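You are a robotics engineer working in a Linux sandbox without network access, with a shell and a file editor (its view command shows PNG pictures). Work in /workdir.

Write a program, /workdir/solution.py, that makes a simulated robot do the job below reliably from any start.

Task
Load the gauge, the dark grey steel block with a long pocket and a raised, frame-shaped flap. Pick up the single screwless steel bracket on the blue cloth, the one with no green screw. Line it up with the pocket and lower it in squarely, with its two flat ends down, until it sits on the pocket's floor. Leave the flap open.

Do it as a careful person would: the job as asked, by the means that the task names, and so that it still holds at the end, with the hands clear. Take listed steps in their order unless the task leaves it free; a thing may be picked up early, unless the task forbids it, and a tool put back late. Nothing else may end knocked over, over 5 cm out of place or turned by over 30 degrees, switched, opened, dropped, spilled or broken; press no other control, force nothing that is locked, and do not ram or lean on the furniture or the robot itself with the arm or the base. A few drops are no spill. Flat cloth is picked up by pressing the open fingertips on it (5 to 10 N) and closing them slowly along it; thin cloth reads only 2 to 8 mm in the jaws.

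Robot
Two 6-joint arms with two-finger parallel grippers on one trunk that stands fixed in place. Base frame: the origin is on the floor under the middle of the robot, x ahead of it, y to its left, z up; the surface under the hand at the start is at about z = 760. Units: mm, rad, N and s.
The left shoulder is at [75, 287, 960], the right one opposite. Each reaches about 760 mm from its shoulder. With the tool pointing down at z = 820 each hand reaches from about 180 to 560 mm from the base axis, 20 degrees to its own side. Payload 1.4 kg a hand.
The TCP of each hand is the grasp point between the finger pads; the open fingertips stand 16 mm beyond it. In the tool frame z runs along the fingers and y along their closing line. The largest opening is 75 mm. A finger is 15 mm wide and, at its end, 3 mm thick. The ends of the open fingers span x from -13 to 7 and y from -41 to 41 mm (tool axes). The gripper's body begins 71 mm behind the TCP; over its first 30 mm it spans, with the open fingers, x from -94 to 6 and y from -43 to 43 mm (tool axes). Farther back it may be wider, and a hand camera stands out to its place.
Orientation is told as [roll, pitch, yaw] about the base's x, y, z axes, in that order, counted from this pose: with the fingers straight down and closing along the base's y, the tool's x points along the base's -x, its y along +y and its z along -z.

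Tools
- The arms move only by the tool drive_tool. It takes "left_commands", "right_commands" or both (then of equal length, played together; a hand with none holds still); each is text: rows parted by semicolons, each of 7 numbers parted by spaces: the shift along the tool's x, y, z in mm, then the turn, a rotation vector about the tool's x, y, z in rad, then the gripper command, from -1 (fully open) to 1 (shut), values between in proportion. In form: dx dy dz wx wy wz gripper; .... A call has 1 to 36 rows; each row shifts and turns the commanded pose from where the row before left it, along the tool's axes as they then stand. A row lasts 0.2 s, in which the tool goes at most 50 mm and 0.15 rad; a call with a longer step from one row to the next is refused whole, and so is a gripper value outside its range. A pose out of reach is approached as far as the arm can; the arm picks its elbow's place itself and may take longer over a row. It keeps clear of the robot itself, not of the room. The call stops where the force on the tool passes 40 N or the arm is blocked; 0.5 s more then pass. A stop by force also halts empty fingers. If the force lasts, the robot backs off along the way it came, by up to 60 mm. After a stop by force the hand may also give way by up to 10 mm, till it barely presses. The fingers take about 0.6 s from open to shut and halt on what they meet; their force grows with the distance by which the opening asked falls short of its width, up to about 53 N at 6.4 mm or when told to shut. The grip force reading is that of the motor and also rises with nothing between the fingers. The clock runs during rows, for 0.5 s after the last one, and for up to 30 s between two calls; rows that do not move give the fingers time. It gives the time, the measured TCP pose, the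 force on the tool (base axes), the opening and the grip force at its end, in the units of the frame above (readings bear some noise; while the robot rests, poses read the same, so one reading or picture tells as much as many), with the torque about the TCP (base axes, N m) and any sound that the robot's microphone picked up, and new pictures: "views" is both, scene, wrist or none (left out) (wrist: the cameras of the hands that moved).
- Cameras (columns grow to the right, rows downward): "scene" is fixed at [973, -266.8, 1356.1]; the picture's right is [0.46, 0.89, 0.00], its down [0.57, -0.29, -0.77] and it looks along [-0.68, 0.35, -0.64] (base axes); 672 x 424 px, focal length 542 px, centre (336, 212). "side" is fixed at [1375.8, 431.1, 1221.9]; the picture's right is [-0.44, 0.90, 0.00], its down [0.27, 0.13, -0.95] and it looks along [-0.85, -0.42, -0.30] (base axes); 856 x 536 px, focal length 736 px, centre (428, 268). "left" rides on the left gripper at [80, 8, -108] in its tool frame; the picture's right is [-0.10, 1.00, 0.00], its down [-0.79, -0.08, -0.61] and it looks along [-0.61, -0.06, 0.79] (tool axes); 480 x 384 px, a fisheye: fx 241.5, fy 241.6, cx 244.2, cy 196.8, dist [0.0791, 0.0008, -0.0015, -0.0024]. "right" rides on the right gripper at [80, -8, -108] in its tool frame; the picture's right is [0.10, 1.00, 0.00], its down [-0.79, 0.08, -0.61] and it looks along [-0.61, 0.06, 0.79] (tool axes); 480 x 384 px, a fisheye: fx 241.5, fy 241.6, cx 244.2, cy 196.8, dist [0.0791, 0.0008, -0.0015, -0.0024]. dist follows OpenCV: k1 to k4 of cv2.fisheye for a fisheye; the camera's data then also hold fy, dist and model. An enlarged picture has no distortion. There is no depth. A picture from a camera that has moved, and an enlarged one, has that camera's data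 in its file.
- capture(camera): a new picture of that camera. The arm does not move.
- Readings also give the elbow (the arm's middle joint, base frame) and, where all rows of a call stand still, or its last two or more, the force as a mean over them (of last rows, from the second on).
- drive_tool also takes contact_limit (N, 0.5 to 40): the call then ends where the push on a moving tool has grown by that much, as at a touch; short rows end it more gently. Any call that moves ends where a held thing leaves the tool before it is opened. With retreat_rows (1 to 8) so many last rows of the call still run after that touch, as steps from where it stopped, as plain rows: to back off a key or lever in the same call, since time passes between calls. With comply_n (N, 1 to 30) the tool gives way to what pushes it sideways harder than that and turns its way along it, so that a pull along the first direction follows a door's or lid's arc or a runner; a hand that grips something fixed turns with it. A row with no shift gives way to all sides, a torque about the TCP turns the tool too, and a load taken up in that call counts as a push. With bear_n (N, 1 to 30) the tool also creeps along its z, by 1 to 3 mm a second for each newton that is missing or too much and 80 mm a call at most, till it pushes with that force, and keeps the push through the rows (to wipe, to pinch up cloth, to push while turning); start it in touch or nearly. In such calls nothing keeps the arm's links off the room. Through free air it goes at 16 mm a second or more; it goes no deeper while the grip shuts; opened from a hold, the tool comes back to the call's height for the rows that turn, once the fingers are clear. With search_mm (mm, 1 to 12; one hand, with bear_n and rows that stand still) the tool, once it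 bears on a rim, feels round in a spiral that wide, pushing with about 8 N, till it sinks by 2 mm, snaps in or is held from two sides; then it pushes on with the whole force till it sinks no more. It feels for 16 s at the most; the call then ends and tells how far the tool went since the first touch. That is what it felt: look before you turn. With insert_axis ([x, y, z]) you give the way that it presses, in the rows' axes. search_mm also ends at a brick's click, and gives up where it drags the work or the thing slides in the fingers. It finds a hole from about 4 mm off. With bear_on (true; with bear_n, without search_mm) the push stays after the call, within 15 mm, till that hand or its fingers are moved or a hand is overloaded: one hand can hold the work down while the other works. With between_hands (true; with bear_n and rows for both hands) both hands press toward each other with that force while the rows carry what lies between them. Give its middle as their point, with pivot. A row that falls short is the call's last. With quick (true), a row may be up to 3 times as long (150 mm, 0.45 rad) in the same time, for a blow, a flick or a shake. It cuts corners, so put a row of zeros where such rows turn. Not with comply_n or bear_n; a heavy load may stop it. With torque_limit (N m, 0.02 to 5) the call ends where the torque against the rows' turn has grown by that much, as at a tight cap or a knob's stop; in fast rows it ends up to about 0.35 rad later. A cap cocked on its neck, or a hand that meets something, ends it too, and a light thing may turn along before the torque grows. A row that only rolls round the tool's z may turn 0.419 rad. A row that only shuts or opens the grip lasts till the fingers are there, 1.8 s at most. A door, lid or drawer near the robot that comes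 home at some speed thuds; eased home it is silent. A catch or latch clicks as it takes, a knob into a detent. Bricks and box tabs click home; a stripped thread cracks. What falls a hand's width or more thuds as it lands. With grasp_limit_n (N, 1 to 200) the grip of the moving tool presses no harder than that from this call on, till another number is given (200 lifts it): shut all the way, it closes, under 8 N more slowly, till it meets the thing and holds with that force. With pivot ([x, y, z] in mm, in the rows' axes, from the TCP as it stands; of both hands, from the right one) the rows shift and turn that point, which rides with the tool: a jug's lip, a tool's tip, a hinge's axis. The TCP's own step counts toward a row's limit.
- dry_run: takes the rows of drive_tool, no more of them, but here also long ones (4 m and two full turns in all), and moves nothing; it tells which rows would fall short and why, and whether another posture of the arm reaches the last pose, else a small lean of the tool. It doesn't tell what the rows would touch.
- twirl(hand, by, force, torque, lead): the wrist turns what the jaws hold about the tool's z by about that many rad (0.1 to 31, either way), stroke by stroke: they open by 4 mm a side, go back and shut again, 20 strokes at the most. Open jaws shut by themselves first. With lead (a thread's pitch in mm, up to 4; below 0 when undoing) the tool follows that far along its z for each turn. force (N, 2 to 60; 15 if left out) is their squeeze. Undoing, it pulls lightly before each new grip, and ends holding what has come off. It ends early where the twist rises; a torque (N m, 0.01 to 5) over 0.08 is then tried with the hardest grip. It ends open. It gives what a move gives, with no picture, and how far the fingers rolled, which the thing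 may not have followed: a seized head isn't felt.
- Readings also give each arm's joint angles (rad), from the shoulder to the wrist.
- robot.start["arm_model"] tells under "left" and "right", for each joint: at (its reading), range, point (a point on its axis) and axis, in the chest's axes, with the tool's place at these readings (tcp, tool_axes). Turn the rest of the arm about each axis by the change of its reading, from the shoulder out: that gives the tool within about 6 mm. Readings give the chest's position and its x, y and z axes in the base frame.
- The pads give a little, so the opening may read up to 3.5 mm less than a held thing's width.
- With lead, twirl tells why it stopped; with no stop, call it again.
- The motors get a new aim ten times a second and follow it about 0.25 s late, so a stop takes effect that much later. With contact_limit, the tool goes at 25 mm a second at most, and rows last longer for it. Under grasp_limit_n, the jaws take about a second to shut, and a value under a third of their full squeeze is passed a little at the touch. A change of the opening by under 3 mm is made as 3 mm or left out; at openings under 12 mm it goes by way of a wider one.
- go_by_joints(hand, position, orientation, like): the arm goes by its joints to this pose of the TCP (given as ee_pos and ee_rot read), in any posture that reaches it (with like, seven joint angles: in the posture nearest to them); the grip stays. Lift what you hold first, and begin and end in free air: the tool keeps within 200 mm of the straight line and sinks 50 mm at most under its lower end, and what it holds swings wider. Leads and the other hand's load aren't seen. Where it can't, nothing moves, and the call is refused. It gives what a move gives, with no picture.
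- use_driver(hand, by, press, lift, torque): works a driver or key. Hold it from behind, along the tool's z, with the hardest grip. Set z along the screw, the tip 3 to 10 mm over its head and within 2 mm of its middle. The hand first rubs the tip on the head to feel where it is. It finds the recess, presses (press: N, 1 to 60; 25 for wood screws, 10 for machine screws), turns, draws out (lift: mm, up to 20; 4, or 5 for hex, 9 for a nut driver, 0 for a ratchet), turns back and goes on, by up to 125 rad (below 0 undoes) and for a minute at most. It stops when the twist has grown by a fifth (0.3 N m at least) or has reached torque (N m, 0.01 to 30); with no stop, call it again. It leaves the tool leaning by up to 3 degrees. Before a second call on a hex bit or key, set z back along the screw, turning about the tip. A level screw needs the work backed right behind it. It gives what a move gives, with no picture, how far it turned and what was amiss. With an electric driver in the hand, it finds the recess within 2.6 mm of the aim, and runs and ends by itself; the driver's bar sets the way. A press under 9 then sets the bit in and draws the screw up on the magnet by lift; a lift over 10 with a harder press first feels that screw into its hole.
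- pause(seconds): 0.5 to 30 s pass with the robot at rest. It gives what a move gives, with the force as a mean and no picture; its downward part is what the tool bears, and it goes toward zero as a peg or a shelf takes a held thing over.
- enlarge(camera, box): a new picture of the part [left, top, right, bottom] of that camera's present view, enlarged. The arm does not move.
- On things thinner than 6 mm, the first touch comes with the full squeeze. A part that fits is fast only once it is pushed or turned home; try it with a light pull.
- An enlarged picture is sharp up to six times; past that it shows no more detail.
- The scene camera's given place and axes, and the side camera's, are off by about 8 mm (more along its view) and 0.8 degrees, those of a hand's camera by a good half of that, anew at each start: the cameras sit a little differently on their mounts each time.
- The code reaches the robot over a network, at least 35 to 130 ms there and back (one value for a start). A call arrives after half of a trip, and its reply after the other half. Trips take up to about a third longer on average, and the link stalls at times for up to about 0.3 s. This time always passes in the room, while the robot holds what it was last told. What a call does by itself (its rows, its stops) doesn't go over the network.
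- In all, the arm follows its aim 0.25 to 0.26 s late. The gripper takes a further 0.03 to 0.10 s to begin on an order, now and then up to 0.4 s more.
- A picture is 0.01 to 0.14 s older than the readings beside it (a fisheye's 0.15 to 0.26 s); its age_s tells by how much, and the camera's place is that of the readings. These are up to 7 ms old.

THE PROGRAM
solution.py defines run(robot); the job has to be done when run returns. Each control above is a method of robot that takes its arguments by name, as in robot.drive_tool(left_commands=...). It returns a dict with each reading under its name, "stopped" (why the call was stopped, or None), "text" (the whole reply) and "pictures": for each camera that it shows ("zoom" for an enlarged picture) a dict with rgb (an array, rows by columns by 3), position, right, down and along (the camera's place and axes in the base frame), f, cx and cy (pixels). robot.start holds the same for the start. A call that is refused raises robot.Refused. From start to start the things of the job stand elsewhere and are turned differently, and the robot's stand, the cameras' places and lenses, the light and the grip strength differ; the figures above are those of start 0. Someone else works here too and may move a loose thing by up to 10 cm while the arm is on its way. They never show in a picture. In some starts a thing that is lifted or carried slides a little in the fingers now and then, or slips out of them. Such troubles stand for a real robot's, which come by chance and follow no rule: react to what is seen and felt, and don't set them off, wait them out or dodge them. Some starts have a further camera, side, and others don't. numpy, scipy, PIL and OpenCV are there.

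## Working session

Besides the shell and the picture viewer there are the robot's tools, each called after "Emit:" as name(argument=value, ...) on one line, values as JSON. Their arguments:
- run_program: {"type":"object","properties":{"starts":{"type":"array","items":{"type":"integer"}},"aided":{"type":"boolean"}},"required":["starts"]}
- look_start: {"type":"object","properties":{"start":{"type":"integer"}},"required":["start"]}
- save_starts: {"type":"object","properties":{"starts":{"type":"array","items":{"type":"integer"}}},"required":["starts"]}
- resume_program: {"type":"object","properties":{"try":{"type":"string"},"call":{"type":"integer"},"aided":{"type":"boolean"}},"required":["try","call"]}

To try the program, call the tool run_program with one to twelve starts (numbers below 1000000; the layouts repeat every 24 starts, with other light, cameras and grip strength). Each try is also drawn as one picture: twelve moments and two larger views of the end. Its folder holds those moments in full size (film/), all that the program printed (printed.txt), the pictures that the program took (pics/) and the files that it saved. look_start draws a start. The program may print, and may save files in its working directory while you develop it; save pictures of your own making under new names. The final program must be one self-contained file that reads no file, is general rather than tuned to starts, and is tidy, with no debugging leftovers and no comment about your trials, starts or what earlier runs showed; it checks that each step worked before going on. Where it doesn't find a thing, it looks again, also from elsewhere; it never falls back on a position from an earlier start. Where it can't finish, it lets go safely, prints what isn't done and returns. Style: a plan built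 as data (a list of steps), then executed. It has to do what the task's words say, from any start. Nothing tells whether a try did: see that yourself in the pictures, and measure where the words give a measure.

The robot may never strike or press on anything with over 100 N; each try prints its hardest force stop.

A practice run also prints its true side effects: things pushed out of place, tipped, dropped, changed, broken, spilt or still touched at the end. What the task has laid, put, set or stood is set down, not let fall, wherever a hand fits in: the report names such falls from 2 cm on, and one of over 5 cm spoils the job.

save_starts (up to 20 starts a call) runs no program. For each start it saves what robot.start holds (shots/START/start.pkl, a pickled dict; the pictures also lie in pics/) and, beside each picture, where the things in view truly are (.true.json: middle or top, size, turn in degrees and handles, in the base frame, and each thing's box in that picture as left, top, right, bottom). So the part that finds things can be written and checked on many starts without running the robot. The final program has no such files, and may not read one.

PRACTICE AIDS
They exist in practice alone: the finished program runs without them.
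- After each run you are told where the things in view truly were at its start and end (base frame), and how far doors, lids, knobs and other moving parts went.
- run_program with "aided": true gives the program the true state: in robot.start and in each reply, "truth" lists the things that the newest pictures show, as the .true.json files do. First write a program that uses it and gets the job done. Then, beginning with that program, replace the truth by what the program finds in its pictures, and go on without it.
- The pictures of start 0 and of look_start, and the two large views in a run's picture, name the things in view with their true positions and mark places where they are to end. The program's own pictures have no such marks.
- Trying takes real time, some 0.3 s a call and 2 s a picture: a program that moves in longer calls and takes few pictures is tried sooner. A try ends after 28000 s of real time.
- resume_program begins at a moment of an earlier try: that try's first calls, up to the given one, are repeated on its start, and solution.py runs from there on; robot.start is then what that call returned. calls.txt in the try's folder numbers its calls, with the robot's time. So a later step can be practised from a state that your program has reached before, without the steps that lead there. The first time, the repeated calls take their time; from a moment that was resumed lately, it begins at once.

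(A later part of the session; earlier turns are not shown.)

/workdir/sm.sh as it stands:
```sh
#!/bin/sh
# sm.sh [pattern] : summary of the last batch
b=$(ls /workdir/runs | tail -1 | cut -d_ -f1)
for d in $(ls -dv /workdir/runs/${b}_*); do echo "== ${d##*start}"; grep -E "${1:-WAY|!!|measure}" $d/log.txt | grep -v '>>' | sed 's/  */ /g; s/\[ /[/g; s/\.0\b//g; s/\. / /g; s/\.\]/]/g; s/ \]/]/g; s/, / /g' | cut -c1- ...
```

Emit:
run_program(starts=[1200,1201,1203,1204,1207,1211,1214,1215,1219,1220,1222,1238], aided=true)

```text
start 1200: the program ran to its end; ended at 161 s after 114 calls; force stops 0; side effects: none; picture: runs/026_start1200/film.png
truly, at the start (base frame, mm): screwless steel bracket middle [609.0, 75.0, 770.0], turned 24.0 degrees; pocket of the gauge top [574.0, -87.0, 769.0], turned -126.0 degrees; flap of the gauge middle [601.0, -107.0, 821.0], turned to 100.0 degrees (shut 0.0, open 100.0); steel pocket gauge middle [571.0, -84.0, 772.0], turned -126.0 degrees; brown liner paper middle [420.0, 450.0, 760.0], its own corners [[556.0, 289.0, 760.0], [533.0, 629.0, 760.0], [283.0, 611.0, 760.0], [307.0, 272.0, 760.0]], 100% lying open
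truly, at the end (base frame, mm): screwless steel bracket middle [574.0, -87.0, 780.0], turned 53.0 degrees; pocket of the gauge top [574.0, -87.0, 769.0], turned -127.0 degrees; brown liner paper middle [420.0, 450.0, 760.0], its own corners [[556.0, 289.0, 760.0], [533.0, 629.0, 760.0], [283.0, 611.0, 760.0], [307.0, 272.0, 760.0]], 100% lying open; cream rag middle [540.0, -493.0, 777.0], its own corners [[533.0, -516.0, 761.0], [449.0, -506.0, 779.0], [533.0, -363.0, 761.0], [624.0, -503.0, 761.0]], 35% lying open
truly, parts that move: flap of the gauge turns from 0 (shut) to 100 (open) degrees: 100 at the start, 100 to 100 on the way, 100 at the end

start 1201: the program ran to its end; ended at 111 s after 77 calls; force stops 0; side effects: none; picture: runs/026_start1201/film.png
truly, at the start (base frame, mm): screwless steel bracket middle [426.0, 110.0, 770.0], turned 98.0 degrees; pocket of the gauge top [638.0, -71.0, 769.0], turned -69.0 degrees; brown liner paper middle [420.0, 450.0, 760.0], its own corners [[557.0, 289.0, 760.0], [533.0, 628.0, 760.0], [283.0, 611.0, 760.0], [307.0, 272.0, 760.0]], 100% lying open; flap of the gauge middle [670.0, -59.0, 821.0], turned to 100.0 degrees (shut 0.0, open 100.0)
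truly, at the end (base frame, mm): screwless steel bracket middle [639.0, -71.0, 780.0], turned 111.0 degrees; pocket of the gauge top [638.0, -71.0, 769.0], turned -69.0 degrees; brown liner paper middle [420.0, 450.0, 760.0], its own corners [[557.0, 289.0, 760.0], [533.0, 628.0, 760.0], [283.0, 611.0, 760.0], [307.0, 272.0, 760.0]], 100% lying open; cream rag middle [540.0, -493.0, 777.0], its own corners [[533.0, -516.0, 761.0], [449.0, -507.0, 779.0], [533.0, -364.0, 761.0], [624.0, -503.0, 761.0]], 35% lying open
truly, parts that move: flap of the gauge turns from 0 (shut) to 100 (open) degrees: 100 at the start, 100 to 100 on the way, 100 at the end

start 1203: the program ran to its end; ended at 184 s after 115 calls; force stops 0; side effects: none; picture: runs/026_start1203/film.png
truly, at the start (base frame, mm): screwless steel bracket middle [502.0, -68.0, 770.0], turned -115.0 degrees; pocket of the gauge top [480.0, -208.0, 769.0], turned 32.0 degrees; flap of the gauge middle [462.0, -179.0, 821.0], turned to 100.0 degrees (shut 0.0, open 100.0); steel pocket gauge middle [482.0, -211.0, 772.0], turned 32.0 degrees; brown liner paper middle [470.0, 350.0, 760.0], its own corners [[607.0, 189.0, 760.0], [583.0, 528.0, 760.0], [333.0, 511.0, 760.0], [357.0, 172.0, 760.0]], 100% lying open; cream rag middle [590.0, -593.0, 777.0], its own corners [[583.0, -616.0, 761.0], [499.0, -607.0, 779.0], [583.0, -464.0, 761.0], [674.0, -603.0, 761.0]], 35% lying open
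truly, at the end (base frame, mm): screwless steel bracket middle [480.0, -208.0, 780.0], turned 32.0 degrees; pocket of the gauge top [480.0, -208.0, 769.0], turned 32.0 degrees; brown liner paper middle [470.0, 350.0, 760.0], its own corners [[607.0, 189.0, 760.0], [583.0, 528.0, 760.0], [333.0, 511.0, 760.0], [357.0, 172.0, 760.0]], 100% lying open; flap of the gauge middle [462.0, -179.0, 821.0], turned to 100.0 degrees (shut 0.0, open 100.0); steel pocket gauge middle [482.0, -211.0, 772.0], turned 32.0 degrees; cream rag middle [590.0, -593.0, 777.0], its own corners [[583.0, -616.0, 761.0], [499.0, -607.0, 779.0], [583.0, -464.0, 761.0], [674.0, -603.0, 761.0]], 35% lying open
truly, parts that move: flap of the gauge turns from 0 (shut) to 100 (open) degrees: 100 at the start, 100 to 100 on the way, 100 at the end

start 1204: the program ran to its end; ended at 102 s after 67 calls; force stops 0; side effects: none; picture: runs/026_start1204/film.png
truly, at the start (base frame, mm): screwless steel bracket middle [456.0, 114.0, 770.0], turned -72.0 degrees; pocket of the gauge top [544.0, -90.0, 769.0], turned 152.0 degrees; flap of the gauge middle [528.0, -120.0, 821.0], turned to 100.0 degrees (shut 0.0, open 100.0); steel pocket gauge middle [546.0, -86.0, 772.0], turned 152.0 degrees; brown liner paper middle [420.0, 400.0, 760.0], its own corners [[557.0, 239.0, 760.0], [533.0, 578.0, 760.0], [283.0, 561.0, 760.0], [307.0, 222.0, 760.0]], 100% lying open
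truly, at the end (base frame, mm): screwless steel bracket middle [544.0, -90.0, 780.0], turned -28.0 degrees; pocket of the gauge top [544.0, -90.0, 769.0], turned 152.0 degrees; brown liner paper middle [420.0, 400.0, 760.0], its own corners [[557.0, 239.0, 760.0], [533.0, 578.0, 760.0], [283.0, 561.0, 760.0], [307.0, 222.0, 760.0]], 100% lying open; cream rag middle [540.0, -543.0, 777.0], its own corners [[533.0, -566.0, 761.0], [449.0, -557.0, 779.0], [533.0, -414.0, 761.0], [624.0, -553.0, 761.0]], 35% lying open; flap of the gauge middle [528.0, -120.0, 821.0], turned to 100.0 degrees (shut 0.0, open 100.0)
truly, parts that move: flap of the gauge turns from 0 (shut) to 100 (open) degrees: 100 at the start, 100 to 100 on the way, 100 at the end

start 1207: the program ran to its end; ended at 113 s after 76 calls; force stops 0; side effects: none; picture: runs/026_start1207/film.png
truly, at the start (base frame, mm): screwless steel bracket middle [356.0, 116.0, 770.0], turned -112.0 degrees; pocket of the gauge top [348.0, -134.0, 769.0], turned -64.0 degrees; flap of the gauge middle [379.0, -119.0, 821.0], turned to 100.0 degrees (shut 0.0, open 100.0); steel pocket gauge middle [344.0, -136.0, 772.0], turned -64.0 degrees; brown liner paper middle [370.0, 400.0, 760.0], its own corners [[507.0, 239.0, 760.0], [483.0, 578.0, 760.0], [233.0, 561.0, 760.0], [257.0, 222.0, 760.0]], 100% lying open
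truly, at the end (base frame, mm): screwless steel bracket middle [348.0, -134.0, 780.0], turned -65.0 degrees; pocket of the gauge top [348.0, -134.0, 769.0], turned -65.0 degrees; brown liner paper middle [370.0, 400.0, 760.0], its own corners [[507.0, 239.0, 760.0], [483.0, 578.0, 760.0], [233.0, 561.0, 760.0], [257.0, 222.0, 760.0]], 100% lying open; flap of the gauge middle [379.0, -119.0, 821.0], turned to 100.0 degrees (shut 0.0, open 100.0); steel pocket gauge middle [344.0, -136.0, 772.0], turned -65.0 degrees; cream rag middle [490.0, -543.0, 777.0], its own corners [[483.0, -566.0, 761.0], [399.0, -557.0, 779.0], [483.0, -414.0, 761.0], [574.0, -553.0, 761.0]], 35% lying open
truly, parts that move: flap of the gauge turns from 0 (shut) to 100 (open) degrees: 100 at the start, 100 to 100 on the way, 100 at the end

start 1211: the program ran to its end; ended at 169 s after 112 calls; force stops 0; side effects: none; picture: runs/026_start1211/film.png
truly, at the start (base frame, mm): screwless steel bracket middle [652.0, 79.0, 770.0], turned 177.0 degrees; pocket of the gauge top [516.0, -188.0, 769.0], turned -91.0 degrees; flap of the gauge middle [550.0, -188.0, 821.0], turned to 100.0 degrees (shut 0.0, open 100.0); steel pocket gauge middle [512.0, -188.0, 772.0], turned -91.0 degrees; brown liner paper middle [420.0, 400.0, 760.0], its own corners [[556.0, 239.0, 760.0], [533.0, 579.0, 760.0], [283.0, 561.0, 760.0], [307.0, 222.0, 760.0]], 100% lying open
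truly, at the end (base frame, mm): screwless steel bracket middle [516.0, -188.0, 780.0], turned 89.0 degrees; pocket of the gauge top [516.0, -188.0, 769.0], turned -91.0 degrees; brown liner paper middle [420.0, 400.0, 760.0], its own corners [[556.0, 239.0, 760.0], [533.0, 579.0, 760.0], [283.0, 561.0, 760.0], [307.0, 222.0, 760.0]], 100% lying open; cream rag middle [540.0, -543.0, 777.0], its own corners [[533.0, -566.0, 761.0], [449.0, -556.0, 779.0], [533.0, -413.0, 761.0], [624.0, -553.0, 761.0]], 35% lying open; flap of the gauge middle [550.0, -188.0, 821.0], turned to 100.0 degrees (shut 0.0, open 100.0); steel pocket gauge middle [512.0, -188.0, 772.0], turned -91.0 degrees
truly, parts that move: flap of the gauge turns from 0 (shut) to 100 (open) degrees: 100 at the start, 100 to 100 on the way, 100 at the end

start 1214: the program ran to its end; ended at 230 s after 112 calls; force stops 0; side effects: none; picture: runs/026_start1214/film.png
truly, at the start (base frame, mm): screwless steel bracket middle [693.0, 105.0, 770.0], turned 123.0 degrees; pocket of the gauge top [668.0, -115.0, 769.0], turned -104.0 degrees; brown liner paper middle [470.0, 450.0, 760.0], its own corners [[607.0, 289.0, 760.0], [583.0, 628.0, 760.0], [333.0, 611.0, 760.0], [357.0, 272.0, 760.0]], 100% lying open
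truly, at the end (base frame, mm): screwless steel bracket middle [668.0, -115.0, 780.0], turned 76.0 degrees; pocket of the gauge top [668.0, -115.0, 769.0], turned -104.0 degrees; brown liner paper middle [470.0, 450.0, 760.0], its own corners [[607.0, 289.0, 760.0], [583.0, 628.0, 760.0], [333.0, 611.0, 760.0], [357.0, 272.0, 760.0]], 100% lying open; cream rag middle [590.0, -493.0, 777.0], its own corners [[583.0, -516.0, 761.0], [499.0, -507.0, 779.0], [583.0, -364.0, 761.0], [674.0, -503.0, 761.0]], 35% lying open
truly, parts that move: flap of the gauge turns from 0 (shut) to 100 (open) degrees: 100 at the start, 100 to 100 on the way, 100 at the end

start 1215: the program ran to its end; ended at 119 s after 95 calls; force stops 0; side effects: none; picture: runs/026_start1215/film.png
truly, at the start (base frame, mm): screwless steel bracket middle [430.0, 90.0, 770.0], turned 19.0 degrees; pocket of the gauge top [396.0, -121.0, 769.0], turned -122.0 degrees; flap of the gauge middle [425.0, -139.0, 821.0], turned to 100.0 degrees (shut 0.0, open 100.0); steel pocket gauge middle [393.0, -119.0, 772.0], turned -122.0 degrees; brown liner paper middle [420.0, 400.0, 760.0], its own corners [[556.0, 239.0, 760.0], [533.0, 579.0, 760.0], [283.0, 561.0, 760.0], [307.0, 222.0, 760.0]], 100% lying open
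truly, at the end (base frame, mm): screwless steel bracket middle [396.0, -121.0, 780.0], turned 58.0 degrees; pocket of the gauge top [396.0, -121.0, 769.0], turned -122.0 degrees; brown liner paper middle [420.0, 400.0, 760.0], its own corners [[556.0, 239.0, 760.0], [533.0, 579.0, 760.0], [283.0, 561.0, 760.0], [307.0, 222.0, 760.0]], 100% lying open; flap of the gauge middle [425.0, -139.0, 821.0], turned to 100.0 degrees (shut 0.0, open 100.0); steel pocket gauge middle [393.0, -119.0, 772.0], turned -122.0 degrees; cream rag middle [540.0, -543.0, 777.0], its own corners [[533.0, -566.0, 761.0], [449.0, -556.0, 779.0], [533.0, -413.0, 761.0], [624.0, -553.0, 761.0]], 35% lying open
truly, parts that move: flap of the gauge turns from 0 (shut) to 100 (open) degrees: 100 at the start, 100 to 100 on the way, 100 at the end
Could not pick up the bracket: the bracket is not where it was.

start 1219: the program ran to its end; ended at 129 s after 85 calls; force stops 0; side effects: none; picture: runs/026_start1219/film.png
truly, at the start (base frame, mm): screwless steel bracket middle [407.0, 118.0, 770.0], turned 6.0 degrees; pocket of the gauge top [401.0, -61.0, 769.0], turned -76.0 degrees; flap of the gauge middle [434.0, -53.0, 821.0], turned to 100.0 degrees (shut 0.0, open 100.0); steel pocket gauge middle [397.0, -62.0, 772.0], turned -76.0 degrees; brown liner paper middle [420.0, 400.0, 760.0], its own corners [[557.0, 239.0, 760.0], [533.0, 578.0, 760.0], [283.0, 561.0, 760.0], [307.0, 222.0, 760.0]], 100% lying open
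truly, at the end (base frame, mm): screwless steel bracket middle [401.0, -61.0, 780.0], turned -76.0 degrees; pocket of the gauge top [401.0, -61.0, 769.0], turned -76.0 degrees; brown liner paper middle [420.0, 400.0, 760.0], its own corners [[557.0, 239.0, 760.0], [533.0, 578.0, 760.0], [283.0, 561.0, 760.0], [307.0, 222.0, 760.0]], 100% lying open; cream rag middle [540.0, -543.0, 777.0], its own corners [[533.0, -566.0, 761.0], [449.0, -557.0, 779.0], [533.0, -414.0, 761.0], [624.0, -553.0, 761.0]], 35% lying open; flap of the gauge middle [434.0, -53.0, 821.0], turned to 100.0 degrees (shut 0.0, open 100.0); steel pocket gauge middle [397.0, -62.0, 772.0], turned -76.0 degrees
truly, parts that move: flap of the gauge turns from 0 (shut) to 100 (open) degrees: 100 at the start, 100 to 100 on the way, 100 at the end
Could not pick up the bracket: the bracket is not where it was.

start 1220: the program ran to its end; ended at 152 s after 106 calls; force stops 0; side effects: none; picture: runs/026_start1220/film.png
truly, at the start (base frame, mm): screwless steel bracket middle [620.0, 82.0, 770.0], turned -46.0 degrees; pocket of the gauge top [578.0, -127.0, 769.0], turned -54.0 degrees; flap of the gauge middle [606.0, -107.0, 821.0], turned to 100.0 degrees (shut 0.0, open 100.0); steel pocket gauge middle [575.0, -129.0, 772.0], turned -54.0 degrees; brown liner paper middle [420.0, 350.0, 760.0], its own corners [[557.0, 189.0, 760.0], [533.0, 528.0, 760.0], [283.0, 511.0, 760.0], [307.0, 172.0, 760.0]], 100% lying open
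truly, at the end (base frame, mm): screwless steel bracket middle [578.0, -127.0, 780.0], turned -54.0 degrees; pocket of the gauge top [578.0, -127.0, 769.0], turned -54.0 degrees; brown liner paper middle [420.0, 350.0, 760.0], its own corners [[557.0, 189.0, 760.0], [533.0, 528.0, 760.0], [283.0, 511.0, 760.0], [307.0, 172.0, 760.0]], 100% lying open; cream rag middle [540.0, -593.0, 777.0], its own corners [[533.0, -616.0, 761.0], [449.0, -607.0, 779.0], [533.0, -464.0, 761.0], [624.0, -603.0, 761.0]], 35% lying open; steel pocket gauge middle [575.0, -129.0, 772.0], turned -54.0 degrees
truly, parts that move: flap of the gauge turns from 0 (shut) to 100 (open) degrees: 100 at the start, 100 to 100 on the way, 100 at the end

start 1222: the program ran to its end; ended at 96 s after 73 calls; force stops 0; side effects: none; picture: runs/026_start1222/film.png
truly, at the start (base frame, mm): screwless steel bracket middle [446.0, 86.0, 770.0], turned 99.0 degrees; pocket of the gauge top [422.0, -218.0, 769.0], turned -47.0 degrees; flap of the gauge middle [447.0, -195.0, 821.0], turned to 100.0 degrees (shut 0.0, open 100.0); steel pocket gauge middle [419.0, -221.0, 772.0], turned -47.0 degrees; brown liner paper middle [420.0, 350.0, 760.0], its own corners [[556.0, 189.0, 760.0], [533.0, 529.0, 760.0], [283.0, 511.0, 760.0], [307.0, 172.0, 760.0]], 100% lying open
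truly, at the end (base frame, mm): screwless steel bracket middle [423.0, -218.0, 780.0], turned 133.0 degrees; pocket of the gauge top [422.0, -218.0, 769.0], turned -47.0 degrees; brown liner paper middle [420.0, 350.0, 760.0], its own corners [[556.0, 189.0, 760.0], [533.0, 529.0, 760.0], [283.0, 511.0, 760.0], [307.0, 172.0, 760.0]], 100% lying open; flap of the gauge middle [447.0, -195.0, 821.0], turned to 100.0 degrees (shut 0.0, open 100.0); steel pocket gauge middle [419.0, -221.0, 772.0], turned -47.0 degrees; cream rag middle [540.0, -593.0, 777.0], its own corners [[533.0, -616.0, 761.0], [449.0, -606.0, 779.0], [533.0, -463.0, 761.0], [624.0, -603.0, 761.0]], 35% lying open
truly, parts that move: flap of the gauge turns from 0 (shut) to 100 (open) degrees: 100 at the start, 100 to 100 on the way, 100 at the end

start 1238: the program ran to its end; ended at 222 s after 122 calls; force stops 0; side effects: none; picture: runs/026_start1238/film.png
truly, at the start (base frame, mm): screwless steel bracket middle [693.0, 105.0, 770.0], turned 123.0 degrees; pocket of the gauge top [668.0, -115.0, 769.0], turned -103.0 degrees; brown liner paper middle [470.0, 450.0, 760.0], its own corners [[606.0, 289.0, 760.0], [583.0, 629.0, 760.0], [333.0, 611.0, 760.0], [357.0, 272.0, 760.0]], 100% lying open; steel pocket gauge middle [664.0, -114.0, 772.0], turned -103.0 degrees; flap of the gauge middle [701.0, -123.0, 821.0], turned to 100.0 degrees (shut 0.0, open 100.0)
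truly, at the end (base frame, mm): screwless steel bracket middle [668.0, -115.0, 780.0], turned 76.0 degrees; pocket of the gauge top [668.0, -115.0, 769.0], turned -104.0 degrees; brown liner paper middle [470.0, 450.0, 760.0], its own corners [[606.0, 289.0, 760.0], [583.0, 629.0, 760.0], [333.0, 611.0, 760.0], [357.0, 272.0, 760.0]], 100% lying open; cream rag middle [590.0, -493.0, 777.0], its own corners [[583.0, -516.0, 761.0], [499.0, -506.0, 779.0], [583.0, -363.0, 761.0], [674.0, -503.0, 761.0]], 35% lying open
truly, parts that move: flap of the gauge turns from 0 (shut) to 100 (open) degrees: 100 at the start, 100 to 100 on the way, 100 at the end
```

```bash
cd /workdir && ./sm.sh 'WAY|!!' 6; awk 'length>120' parts/p[0-9]*.py; ls parts/p[0-9]*.py; cat parts/p1_geom.py parts/p2*.py
```

```text
== 1200
108 WAY True r w12 -1 -1 ease 0.27 -00000111233345555
== 1201
71 WAY True r w67 1 1 ease 0.37 -000000011123345555
== 1203
109 WAY True r w12 1 -1 ease 0.56 -0000112333344555
== 1204
61 WAY True l w12 1 1 ease 0.11 -0001122334555
== 1207
70 WAY True r w12 -1 1 ease 0.51 -0000001112233455555
== 1211
106 WAY True r w67 -1 1 ease 0.75 -00111223345555
== 1214
106 WAY True r w67 -1 -1 ease 0.05 -000011123345555
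== 1215
21 !! pick_up Setback('the bracket is not where it was') ([382 14 770] 20 0 [760 780])
89 WAY True r w12 -1 1 ease 0.80 -00000112334555
== 1219
15 !! pick_up Setback('the bracket is not where it was') ([351 184 770] 6 0 [760 780])
79 WAY True l w12 1 1 ease 0.50 -0000001123345555
== 1220
100 WAY True r w67 1 1 ease 0.42 -0000011112334555
== 1222
67 WAY True r w67 1 1 ease 0.72 -00000111223345555
== 1238
116 WAY True r w67 -1 -1 ease 0.05 -000001111223345555
parts/p1_geom.py
parts/p2_model.py
parts/p3_track.py
parts/p4_search.py
parts/p5_kin.py
parts/p6_hand.py
parts/p7_job.py
"""Loads the pocket gauge: picks the screwless bracket off the cloth and seats it in the pocket.

The gauge and the bracket are found by fitting their shapes to the pictures. A plan, a list of
steps, is made from where they stand and then carried out. Every step checks its own outcome;
after a setback the robot looks again and plans anew from the state that it finds.
"""

from collections import Counter, namedtuple
from functools import lru_cache, reduce
from itertools import product

import cv2
import numpy as np
from scipy.spatial import ConvexHull
from scipy.spatial.transform import Rotation

# ----------------------------------------------------------------------------
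# Poses (4 x 4 matrices, mm and rad)
# ----------------------------------------------------------------------------

DEG = np.pi / 180
inv = np.linalg.inv
norm = np.linalg.norm


def pose(rotation=np.eye(3), place=(0, 0, 0)):
    result = np.eye(4)
    result[:3, :3] = rotation
    result[:3, 3] = place
    return result


def shift(x=0.0, y=0.0, z=0.0):
    return pose(place=(x, y, z))


def turn(x=0.0, y=0.0, z=0.0):
    return pose(cv2.Rodrigues(np.array([x, y, z], float))[0])


HALF_TURN = turn(z=np.pi)


def apply(frame, points):
    return np.asarray(points, float) @ frame[:3, :3].T + frame[:3, 3]


def nudged(frames, step):
    """The frames shifted by step[:3] and turned about their own origins by step[3:] (outer axes)."""
    result = turn(*step[3:]) @ frames
    result[..., :3, 3] = np.asarray(frames)[..., :3, 3] + step[:3]
    return result


def gap(start, goal):
    """The step with which nudged() takes start to goal."""
    return np.r_[goal[:3, 3] - start[:3, 3], Rotation.from_matrix(goal[:3, :3] @ start[:3, :3].T).as_rotvec()]


def apart(first, second):
    """How differently two things lie on the table (mm), counting their turn."""
    return norm(gap(first, second) * [1, 1, 0, 0, 0, 120])


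def yaw_of(frame):
    return np.arctan2(frame[1, 0], frame[0, 0])


def tilt_of(frame):
    return np.arccos(np.clip(frame[2, 2], -1, 1))


def wrapped(angle):
    return (angle + np.pi) % (2 * np.pi) - np.pi


def unit(vectors):
    return vectors / (norm(vectors, axis=-1, keepdims=True) + 1e-12)


def box(xs, ys, zs):
    return np.array([[x, y, z] for x in xs for y in ys for z in zs], float)


# ----------------------------------------------------------------------------
# Shapes of the bracket, the gauge and the hand
# ----------------------------------------------------------------------------

TABLE_Z = 760.0
RIM_HEIGHT = 15.0       # the gauge's top over the cloth
POCKET_DEPTH = 6.0
POCKET_HALF = (53.3, 16.8)
BRACKET_HALF = (53.0, 16.5)
SHEET = 1.2             # the bracket's thickness
BRIDGE_TOP = 20.43
BRIDGE_HALF = (33.5, 5.77)
FULL_OPENING = 75.0
FLAP = shift(0, 27.8, 4.0) @ turn(-10 * DEG)    # the open flap in the gauge's frame
GAUGE_REVERSED = HALF_TURN @ shift(y=8)         # its block has the same outline this way round

OUTLINE, FACE_EDGE, HOLE, STROKE, SEAM = range(5)


def solid(corners):
    """The bounding planes of a convex body."""
    return np.unique(ConvexHull(corners).equations.round(6), axis=0)


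class Model:
    """Samples on a thing's edges and painted strokes, and convex solids that can hide them."""

    def __init__(self, samples, bodies, height=0.0):
        self.rest = shift(z=height)     # its frame over the cloth when it stands as it should
        table = np.vstack(samples)
        self.points, self.along, self.outward = table[:, 0:3], table[:, 3:6], table[:, 6:9]
        self.radius, self.slack, self.kind = table[:, 9:].T
        self.family = np.where(self.kind < HOLE, np.abs(self.along).argmax(axis=1), self.kind + 1).astype(int)
        self.bodies = bodies
        self.corners = np.vstack(bodies)
        self.solids = [solid(body) for body in bodies]


def line(start, end, outward, kind, pitch, radius=0.0, slack=0.05):
    start, end = np.array(start, float), np.array(end, float)
    count = max(1, round(norm(end - start) / pitch))
    parts = (np.arange(count)[:, None] + 0.5) / count
    rest = [*unit(end - start), *outward, radius, slack, kind]
    return np.c_[start + parts * (end - start), np.tile(rest, (count, 1))]


def oval(centre, rx, ry, kind, count, arc=(0, 360)):
    angle = (arc[0] + (np.arange(count) + 0.5) / count * (arc[1] - arc[0])) * DEG
    cos, sin, zero = np.cos(angle), np.sin(angle), np.zeros(count)
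    return np.c_[centre + np.c_[rx * cos, ry * sin, zero], unit(np.c_[-rx * sin, ry * cos, zero]),
                 -unit(np.c_[ry * cos, rx * sin, zero]), zero, zero + 0.05, zero + kind]


def block_edges(limits, frame, slack, radius=0.8):
    """The rounded edges of a block; those that lie on the cloth blend into its shadow."""
    limits = np.sort(np.array(limits, float), axis=1) + [radius, -radius]
    samples = []
    for axis in range(3):
        others = [k for k in range(3) if k != axis]
        for ends in product((0, 1), repeat=2):
            points, outward = np.zeros((2, 3)), np.zeros(3)
            points[:, axis] = limits[axis] + [1, -1]
            points[:, others] = limits[others, ends]
            outward[others] = 2 * np.array(ends) - 1
            points = apply(frame, points)
            pitch = 0.6 if norm(points[1] - points[0]) < 15 else 2.0
            samples.append(line(*points, frame[:3, :3] @ outward, OUTLINE, pitch, radius,
                                0.6 if points[:, 2].max() < -5 else slack))
    return samples


def bracket_model(flat_ends):
    """Origin under the middle, level with the flat ends; x along it, the side tab toward +y."""
    length, width = BRIDGE_HALF
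    samples = [line((5, 10.9, 9.32), (11, 10.9, 9.32), (0, 0, -1), OUTLINE, 1.0, 0.7)]
    bodies = [box((1 - length, length - 1), (-width, width), (19.2, 20.2)),
              box((4.1, 11.9), (width, 10), (19.2, 20.2)), box((4.1, 11.9), (10.3, 11.5), (8.9, 19))]
    for x0, x1, side in ((-31, 31, -1), (-31, 3, 1), (13, 31, 1)):
        samples.append(line((x0, side * width, BRIDGE_TOP), (x1, side * width, BRIDGE_TOP),
                            (0, side, 0), FACE_EDGE, 1.0))
    for end in (-1, 1):
        x, top = 8.02 + end * 4.09, BRIDGE_TOP
        samples.append(line((x, 6.3, top), (x, 9.3, top), (end, 0, 0), FACE_EDGE, 0.4))
        samples.append(line((x - 0.7 * end, 10.9, 10), (x - 0.7 * end, 10.9, 17.5), (end, 0, 0), OUTLINE, 0.8, 0.7))
        samples.append(line((end * 31.48, -4.5, 18.85), (end * 31.48, 4.5, 18.85), (end, 0, 1), OUTLINE, 0.6, 1.58))
        for y in (-5.12, 5.12):
            samples.append(line((end * 32.83, y, 5), (end * 32.83, y, 17), (0, y, 0), OUTLINE, 1.0, 0.7))
        bodies.append(box((end * (length - SHEET), end * length), (-width, width), (1.5, 19)))

    ear = [(35.5, 7.59), (40.56, 7.88), (45.45, 5.17), (46.1, 5.99), (42.33, 9.15), (42.15, 14.29),
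           (43.46, 16.04), (45.23, 16.59), (51.07, 16.49), (52.69, 14.91), (53.0, 13.17),
           (52.98, 4.99), (50.79, 2.93), (50.79, 0.0)]
    for end in flat_ends:
        for side in (-1, 1):
            for (x0, y0), (x1, y1) in zip(ear, ear[1:]):
                samples.append(line((end * x0, side * y0, SHEET), (end * x1, side * y1, SHEET),
                                    (end * (y0 - y1), side * (x1 - x0), 0), FACE_EDGE, 1.1))
            samples.append(oval((end * 47.72, side * 11.59, SHEET), 1.92, 1.92, HOLE, 12))
        samples.append(oval((end * 48.12, 0, SHEET), 0.99, 0.99, HOLE, 6))
        samples.append(oval((end * 41.13, 0, SHEET), 2.03, 3.21, HOLE, 14))
        bodies.append(box((end * length, end * 42.5), (-7.6, 7.6), (0, 0.3)))
        bodies.append(box((end * 42.5, end * 53), (-16.5, 16.5), (0, 0.3)))
    return Model(samples, bodies)


def gauge_model():
    """Origin in the middle of the pocket's mouth; x along it, the flap toward +y."""
    level = np.eye(4)
    blocks = [(((-70, 70), (-40, 32), (-RIM_HEIGHT, 0)), level, 0.05),
              (((-52.7, 52.7), (-3.25, 1.9), (62.8, 78.7)), FLAP, 0.25)]
    extras = [apply(FLAP, box((-62, 62), (-1.8, 1.8), (-1.8, 1.8)))]
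    for end in (-1, 1):
        blocks.append((((end * 62, end * 70), (24, 32), (0, 8.5)), level, 0.3))
        blocks.append((((end * 42.6, end * 52.7), (-3.25, 1.9), (0, 63.8)), FLAP, 0.15))
        extras.append(apply(FLAP, box((end * 43, end * 53), (-8.5, 0), (14, 42))))
    samples = [edge for block in blocks for edge in block_edges(*block)]
    samples.append(line((-60, 27.8, 4), (60, 27.8, 4), (0, 1, 0.3), OUTLINE, 2.5, 2.5, 0.3))

    # The pocket's rim, the seams that prolong its sides, and the top face's ends.
    for side in (-1, 1):
        samples.append(line((-50, side * 17.1, 0), (50, side * 17.1, 0), (0, 1, 0), SEAM, 6.0, slack=0.3))
        samples.append(line((side * 53.6, -15, 0), (side * 53.6, 15, 0), (1, 0, 0), SEAM, 2.0, slack=0.3))
        samples.append(line((side * 69.7, -37, 0), (side * 69.7, 21, 0), (1, 0, 0), SEAM, 3.0, slack=0.3))
        for y in (-16.8, 16.8):
            samples.append(line((side * 55.5, y, 0), (side * 68, y, 0), (0, 1, 0), SEAM, 0.8, slack=0.3))

    # The lettering "GO 106.6 x 33.6" on the top face.
    samples.append(oval((-29.36, -28.81, 0), 2.41, 2.74, STROKE, 12, (70, 290)))
    samples.append(oval((-22.58, -28.81, 0), 2.52, 2.77, STROKE, 16))
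    samples.append(oval((-7.5, -28.81, 0), 1.68, 2.77, STROKE, 12))
    samples.append(line((-12.01, -30.2, 0), (-12.01, -27, 0), (1, 0, 0), STROKE, 0.6))
    samples += [oval((x, -29.86, 0), 1.5, 1.67, STROKE, 9, (-170, 100)) for x in (-2.7, 4.49, 30.07)]
    samples += [oval((x, -30.19, 0), 1.59, 1.35, STROKE, 6, (-130, 40)) for x in (18.07, 22.93)]
    for dx, dy in product((-0.72, 0.72), (-1, 1)):
        samples.append(line((11.16 + dx, -29.42 + dy, 0), (11.16 + 2 * dx, -29.42 + 2 * dy, 0),
                            (1, 0, 0), STROKE, 0.6))
    bodies = [apply(frame, box(*(np.sort(limits, axis=1) + [0.3, -0.3]))) for limits, frame, _ in blocks]
    return Model(samples, bodies + extras, RIM_HEIGHT)


@lru_cache(maxsize=None)
def hand_model(opening):
    """The fingers' outlines and the gripper's solids in the tool frame."""
    sections = [(16, -5.5, 3.0), (-9, -28.5, 7.1), (-28, -48, 14.7), (-38, -66, 18.8),
                (-43, -94, 21.0), (-71, -94, 24.5)]       # z, rear x and thickness of a finger
    outlines = [((-6.54, -0.37, 14), (-43.5, 1.69, -25), (0, -1, 0), 2.0),
                ((-4, 0, 16), (4, 0, 16), (0, -1, 0), 0.6),
                ((6.2, 0.5, 15.7), (6.2, 2.2, 15.7), (1, 0, 1), 0.2),
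                ((6.12, 3.04, 14), (6.12, 6.77, -7), (0, 1, 0), 1.0),
                ((6.12, 7.44, -11), (6.12, 19.55, -40), (0, 1, 0), 1.0)]
    samples, bodies = [], [box((-94, 6), (-43, 43), (-101, -71))]
    for side in (-1, 1):
        mirror, offset = np.array([1, side, 1]), np.array([0, opening / 2, 0])
        for start, end, outward, pitch in outlines:
            samples.append(line((start + offset) * mirror, (end + offset) * mirror,
                                outward * mirror, OUTLINE, pitch))
        rings = [(box((rear, 6.1), (0, thick), (z,)) + offset) * mirror for z, rear, thick in sections]
        bodies += [np.vstack(pair) for pair in zip(rings, rings[1:])]
    return Model(samples, bodies)


BRACKET, GAUGE = bracket_model((-1, 1)), gauge_model()
BRIDGE = bracket_model(())      # what shows of the bracket where folds of the cloth cover its flat ends
HOLLOW_GAUGE = GAUGE.solids[1:] + [solid(box(xs, ys, (-RIM_HEIGHT, -0.2))) for xs, ys in (
    ((-70, 70), (-40, -18.3)), ((-70, 70), (18.3, 32)), ((-70, -54.8), (-40, 32)), ((54.8, 70), (-40, 32)))]
```

```bash
cd /workdir && cat parts/p3*.py parts/p4*.py
```

```text
# ----------------------------------------------------------------------------
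# Fitting a model's edges to pictures
# ----------------------------------------------------------------------------

def blueness(rgb):
    return (rgb[..., 2] - rgb[..., 0]) / (rgb[..., 2] + rgb[..., 0] + 12.0)


class View:
    """One picture with its lens; place is where its camera is said to be."""

    def __init__(self, picture):
        self.lens = picture
        self.rgb = np.asarray(picture["rgb"], np.float32)
        self.size = np.array(self.rgb.shape[1::-1])
        u, _, vt = np.linalg.svd(np.c_[picture["right"], picture["down"], picture["along"]])
        self.place = pose(u @ vt, picture["position"])
        self._blurred = {}

    def project(self, points):
        """Pixel indices of points given in the camera's axes."""
        lens = self.lens
        if lens.get("dist") is None:
            flat = points[..., :2] / np.maximum(points[..., 2:], 1.0)
        else:
            radius = norm(points[..., :2], axis=-1, keepdims=True) + 1e-9
            angle = np.arctan2(radius, points[..., 2:])
            bent = angle * np.polyval([*lens["dist"][::-1], 1.0], angle * angle)
            flat = points[..., :2] * (bent / radius)
        return flat * [lens["f"], lens.get("fy", lens["f"])] + [lens["cx"] - 0.5, lens["cy"] - 0.5]

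    def shows(self, pixels, margin=0):
        return np.all((pixels >= margin) & (pixels <= self.size - 1 - margin), axis=-1)

    def blurred(self, sigma):
        sigma = max(0.5, round(2 * sigma) / 2)
        if sigma not in self._blurred:
            self._blurred[sigma] = cv2.GaussianBlur(self.rgb, (0, 0), sigma)
        return self._blurred[sigma]


def sample(image, pixels):
    pixels = pixels.astype(np.float32)
    return cv2.remap(image, pixels[..., 0], pixels[..., 1], cv2.INTER_LINEAR,
                     borderMode=cv2.BORDER_REPLICATE)


def hidden(points, blockers):
    """Which points (camera axes) lie behind one of the (solids, their frame) pairs."""
    result = np.zeros(len(points), bool)
    for solids, frame in blockers:
        back = inv(frame)
        eye, rays = back[:3, 3], points @ back[:3, :3].T
        for planes in solids:
            rate = rays @ planes[:, :3].T + 1e-12
            cut = -(planes[:, :3] @ eye + planes[:, 3]) / rate
            enter = np.where(rate < 0, cut, 0).max(axis=1)
            leave = np.where(rate > 0, cut, 1).min(axis=1)
            result |= np.maximum(enter, 0) < np.minimum(leave, 1)
    return result


def edge_points(model, frame):
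    """The model's edge samples as seen from the camera: place, direction and outward side."""
    points = apply(frame, model.points)
    along = model.along @ frame[:3, :3].T
    out = unit(np.cross(along, points))
    out *= np.where(np.sum(out * (model.outward @ frame[:3, :3].T), axis=1) < 0, -1, 1)[:, None]
    return points + out * model.radius[:, None], along, out


def visible_edges(model, frame, blockers):
    points, _, out = edge_points(model, frame)
    own = [(model.solids, frame)]
    stretch = np.where(model.kind == OUTLINE, 3.0, 1 - 0.4 / norm(points, axis=1))[:, None]
    seen = ~hidden((points + 0.5 * out) * stretch, own)
    seen &= ~hidden((points + 1.2 * out) * stretch, own) | (model.kind != OUTLINE)
    facing = -unit(points) @ frame[:3, 2]
    seen &= facing > np.choose(model.kind.astype(int), (-1, 0.03, 0.4, 0.15, 0.4))
    for side in (-1.6, 1.6):
        seen &= ~hidden(points + side * out, blockers)
    return seen


def match_edges(model, frame, view, seen, reach, on_cloth):
    """Seeks each edge sample within reach (mm) across its edge.

    Gives the samples' numbers, the pixels found, the normals, pixels per mm, strengths, and
    how wide the sheet's cut face shows: either of its borders may be the edge that is found.
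    """
    points, along, out = edge_points(model, frame)
    pixels = view.project(points)
    index = np.flatnonzero(seen & view.shows(pixels, 4) & (points[:, 2] > 15))
    if len(index) == 0:
        return None
    points, pixels = points[index], pixels[index]
    tangent = unit(view.project(points + 0.1 * along[index]) - pixels)
    normal = tangent[:, ::-1] * [1, -1]
    scale = np.sum((view.project(points + 0.1 * out[index]) - pixels) * normal, axis=1) * 10
    normal *= np.sign(scale)[:, None]
    scale = np.abs(scale)
    wall = np.maximum(-SHEET * out[index] @ frame[:3, 2], 0) * (model.kind[index] == FACE_EDGE)
    stride = max(0.6, (reach + wall.max()) * np.median(scale) / 12)
    steps = np.arange(-24, 25)
    image = view.blurred(0.7 * stride)
    line = pixels[:, None] + (steps * stride)[None, :, None] * normal[:, None]
    colours = sum(sample(image, line + side * stride * tangent[:, None]) for side in (-2, 0, 2)) / 3

    def at(values, offset):
        return values[:, 11 + offset:38 + offset]

    grey, blue = colours.mean(axis=2), blueness(colours)
    wide = 2 if stride > 1 else 3
    response = norm(at(colours, 1) - at(colours, -1), axis=2) / np.sqrt(at(grey, 0) + 20) / 2
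    if on_cloth:
        response *= np.clip((at(blue, wide) - at(blue, -wide) - 0.04) / 0.2, 0, 1)
    half = int(np.clip(round(0.7 * np.median(scale) / stride), 2, 11))
    soft = cv2.GaussianBlur(grey, (15, 1), half / 2.5)
    ridge = (at(soft, 0) - np.maximum(at(soft, half), at(soft, -half))) / (at(soft, 0) + 20)
    crest = (2 * at(soft, 0) - at(soft, half) - at(soft, -half)) / 40
    response = np.where((model.kind[index] == STROKE)[:, None], crest * (ridge > 0.03), response)

    peaks = (response[:, 1:-1] >= response[:, :-2]) & (response[:, 1:-1] > response[:, 2:])
    offsets = steps[12:37] * stride
    span = np.maximum(reach * scale, 2.0)[:, None]
    apart = np.minimum(np.abs(offsets), np.abs(offsets - (wall * scale)[:, None])) / span
    merit = np.sqrt(np.maximum(response[:, 1:-1], 0)) * peaks * np.exp(-apart ** 2)
    merit *= (apart <= 1.3) & (response[:, 1:-1] > 0.2)
    rows, best = np.arange(len(index)), merit.argmax(axis=1)
    before, top, after = (response[rows, best + k] for k in range(3))
    fine = np.clip(0.5 * (after - before) / np.maximum(2 * top - before - after, 1e-6), -0.5, 0.5)
    found = pixels + (offsets[best] + fine * stride)[:, None] * normal
    strength = np.clip(top, 0, 1) * (merit[rows, best] > 0)
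    return index, found, normal, scale, strength, wall


# A model's frame in camera axes, with the share and the count of its edge samples that were found.
Fit = namedtuple("Fit", "frame share count", defaults=(0.0, 0))


def best_of(*fits):
    return max(fits, key=lambda fit: fit.share * min(1.0, fit.count / 80))


def support(fit):
    return fit.share * fit.count


def fit_model(model, guess, views, reaches, blockers=(), on_cloth=True, trust=(15.0, 0.15)):
    """Refines guess over pictures from one camera place, with ever shorter reaches (mm).

    trust says how far (mm, rad; one pair or six values in the model's axes) guess may be off.
    """
    sigmas = np.repeat(trust, 6 // len(trust))
    axes = np.kron(np.eye(2), guess[:3, :3])
    prior = axes @ np.diag(1 / sigmas ** 2) @ axes.T
    frame, result = guess, Fit(guess)
    for reach in reaches:
        seen = visible_edges(model, frame, blockers) & ~((model.kind == SEAM) & on_cloth)
        points = edge_points(model, frame)[0]
        parts = []
        for view in views:
            match = match_edges(model, frame, view, seen, reach, on_cloth)
            if match is None:
                continue
            index, found, normal, scale, strength, wall = match
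            pixels = view.project(points[index])
            pull = np.stack([np.sum((view.project(points[index] + 0.01 * axis) - pixels) * normal, axis=1)
                             for axis in np.eye(3)], axis=1) / (0.01 * scale[:, None])
            parts.append((np.c_[pull, np.cross(points[index] - frame[:3, 3], pull)],
                          np.sum((found - pixels) * normal, axis=1) / scale, strength,
                          np.hypot(0.4 / scale, model.slack[index]), wall, model.family[index]))
        if not parts:
            return Fit(guess)
        slopes, found, strengths, noise, walls, family = map(np.concatenate, zip(*parts))
        step, drift = np.zeros(6), gap(guess, frame)
        for width in (0.6, 0.4, 0.25, 0.2, 0.15):
            coarse = width * reach > 0.2
            misses = found - walls * (0.5 if coarse else found - slopes @ step > walls / 2)
            tolerance = np.maximum(width * reach, 1.5 * noise + coarse * walls)
            weights = strengths / (1 + ((misses - slopes @ step) / tolerance) ** 2) ** 2
            weights /= (2 * tolerance) ** 2
            firmness = slopes.T @ (slopes * weights[:, None]) + prior
            step = np.linalg.solve(firmness, slopes.T @ (weights * misses) - prior @ drift)
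        frame = nudged(frame, step)
        left = found - slopes @ step
        good = (np.minimum(np.abs(left), np.abs(left - walls)) < 2.5 * noise) & (strengths > 0)
        votes = np.minimum(1.0, 50 / np.bincount(family)[family])
        result = Fit(frame, np.average(good, weights=votes), int(good.sum()))
    return result


# ----------------------------------------------------------------------------
# Searching the cloth for a shape
# ----------------------------------------------------------------------------

WORK_AREA = ((230.0, 830.0), (-480.0, 420.0))


def table_map(view, camera, xs, ys):
    """Per point of the table: 0 where the picture shows cloth, 1 where something else, 0.5 if unseen."""
    x, y = np.meshgrid(xs, ys)
    points = apply(inv(camera), np.stack([x, y, np.full_like(x, TABLE_Z)], axis=-1))
    pixels = view.project(points)
    blue = blueness(view.blurred(0.5))
    cloth = np.median(blue[blue > 0.25]) if np.any(blue > 0.25) else 0.5
    other = np.clip((0.7 - blue / cloth) / 0.35, 0, 1).astype(np.float32)
    seen = view.shows(pixels) & (points[..., 2] > 10)
    return np.where(seen, sample(other, np.clip(pixels, -9, 9999)), 0.5).astype(np.float32)


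def silhouette_kernel(model, frame, eye, cell):
    """Weights that reward other colours inside the model's shadow from eye, and cloth around it."""
    shadows = []
    for body in model.bodies:
        rays = apply(frame, body) - eye
        reach = (TABLE_Z - eye[2]) / np.minimum(rays[:, 2:], -1.0)
        shadows.append(np.clip((eye + rays * reach - frame[:3, 3])[:, :2], -190, 190) / cell)
    rim = int(round(5 / cell))
    half = int(np.abs(np.vstack(shadows)).max()) + rim + 2
    inside = np.zeros((2 * half + 1,) * 2, np.uint8)
    for shadow in shadows:
        cv2.fillConvexPoly(inside, cv2.convexHull(np.round(shadow + half).astype(np.int32)), 1)
    ring = cv2.dilate(inside, np.ones((2 * rim + 1,) * 2, np.uint8)) - inside
    return (inside / inside.sum() - ring / max(ring.sum(), 1)).astype(np.float32), half


def search(model, view, camera, area, count, tile=150.0):
    """The likeliest frames for the model standing on the cloth."""
    cell = 2.5 if model is GAUGE else 1.5
    border = int(200 / cell) + 4
    xs, ys = (np.arange(-border, (high - low) / cell + border) * cell + low for low, high in area)
    table = table_map(view, camera, xs, ys)
    side, hits = int(tile / cell), []
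    for i, j in product(range(border, len(xs) - border, side), range(border, len(ys) - border, side)):
        i_end, j_end = min(i + side, len(xs) - border), min(j + side, len(ys) - border)
        nearby = table[j - 20:j_end + 20, i - 20:i_end + 20]
        if (nearby > 0.6).sum() < 20 or (nearby < 0.4).sum() < 20:
            continue
        middle = shift(xs[(i + i_end) // 2], ys[(j + j_end) // 2], TABLE_Z)
        for yaw in np.arange(0, 360, 6) * DEG:
            kernel, half = silhouette_kernel(model, middle @ turn(z=yaw) @ model.rest, camera[:3, 3], cell)
            patch = table[j - half:j_end + half, i - half:i_end + half]
            _, score, _, (u, v) = cv2.minMaxLoc(cv2.matchTemplate(patch, kernel, cv2.TM_CCORR))
            hits.append((score, xs[i + u], ys[j + v], yaw))
    best = []
    for score, x, y, yaw in sorted(hits, reverse=True):
        if score < 0.3 or len(best) == count:
            break
        if all(np.hypot(x - x1, y - y1) > 25 or abs(wrapped(yaw - yaw1)) > 0.5 for _, x1, y1, yaw1 in best):
            best.append((score, x, y, yaw))
    return [shift(x, y, TABLE_Z) @ turn(z=yaw) @ model.rest for _, x, y, yaw in best]


def edge_maps(view, spread):
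    """For each of eight directions, how plainly an edge runs that way within spread pixels of each pixel."""
    down, right = np.gradient(np.sqrt(view.blurred(1.5) + 20), axis=(0, 1))
    maps = []
    for angle in np.arange(8) * np.pi / 8:
        along = norm(right * np.cos(angle) + down * np.sin(angle), axis=2)
        across = norm(down * np.cos(angle) - right * np.sin(angle), axis=2)
        near = cv2.dilate(np.clip((across - 3 * along) / 0.15, 0, 1), np.ones((2 * spread + 1,) * 2))
        maps.append(cv2.blur(near, (spread, spread)) - 0.5 * cv2.blur(near, (12 * spread, 12 * spread)))
    return np.array(maps)


def search_anyhow(view, camera, near, margin, count):
    """The likeliest frames (camera axes) for a bracket that lies or leans within margin of a frame."""
    maps = edge_maps(view, max(1, round(1.2 * view.lens["f"] / norm(gap(camera, near)[:3]))))
    steps = np.arange(-margin, margin + 1, 2.0)
    offsets = box(steps, steps, (0, 7, 14)) @ camera[:3, :3]
    hits = []
    for yaw, roll in product(np.arange(-42, 43, 3) * DEG, np.arange(-72, 73, 12) * DEG):
        place = shift(*near[:2, 3], TABLE_Z + BRACKET_HALF[1] * abs(np.sin(roll)))
        frame = inv(camera) @ place @ turn(z=yaw_of(near) + yaw) @ turn(roll)
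        seen = np.flatnonzero(visible_edges(BRACKET, frame, ()))[::4]
        points, along, _ = (each[seen] for each in edge_points(BRACKET, frame))
        across, down = (view.project(points + along) - view.project(points)).T
        directions = np.round(np.arctan2(down, across) * 8 / np.pi).astype(int) % 8
        pixels = np.clip(view.project(points + offsets[:, None]), 0, view.size - 1).astype(int)
        scores = maps[directions, pixels[..., 1], pixels[..., 0]].sum(axis=1) / (len(seen) + 30)
        hits.append((scores.max(), shift(*offsets[scores.argmax()]) @ frame))
    return [frame for _, frame in sorted(hits, key=lambda hit: -hit[0])[:count]]
```

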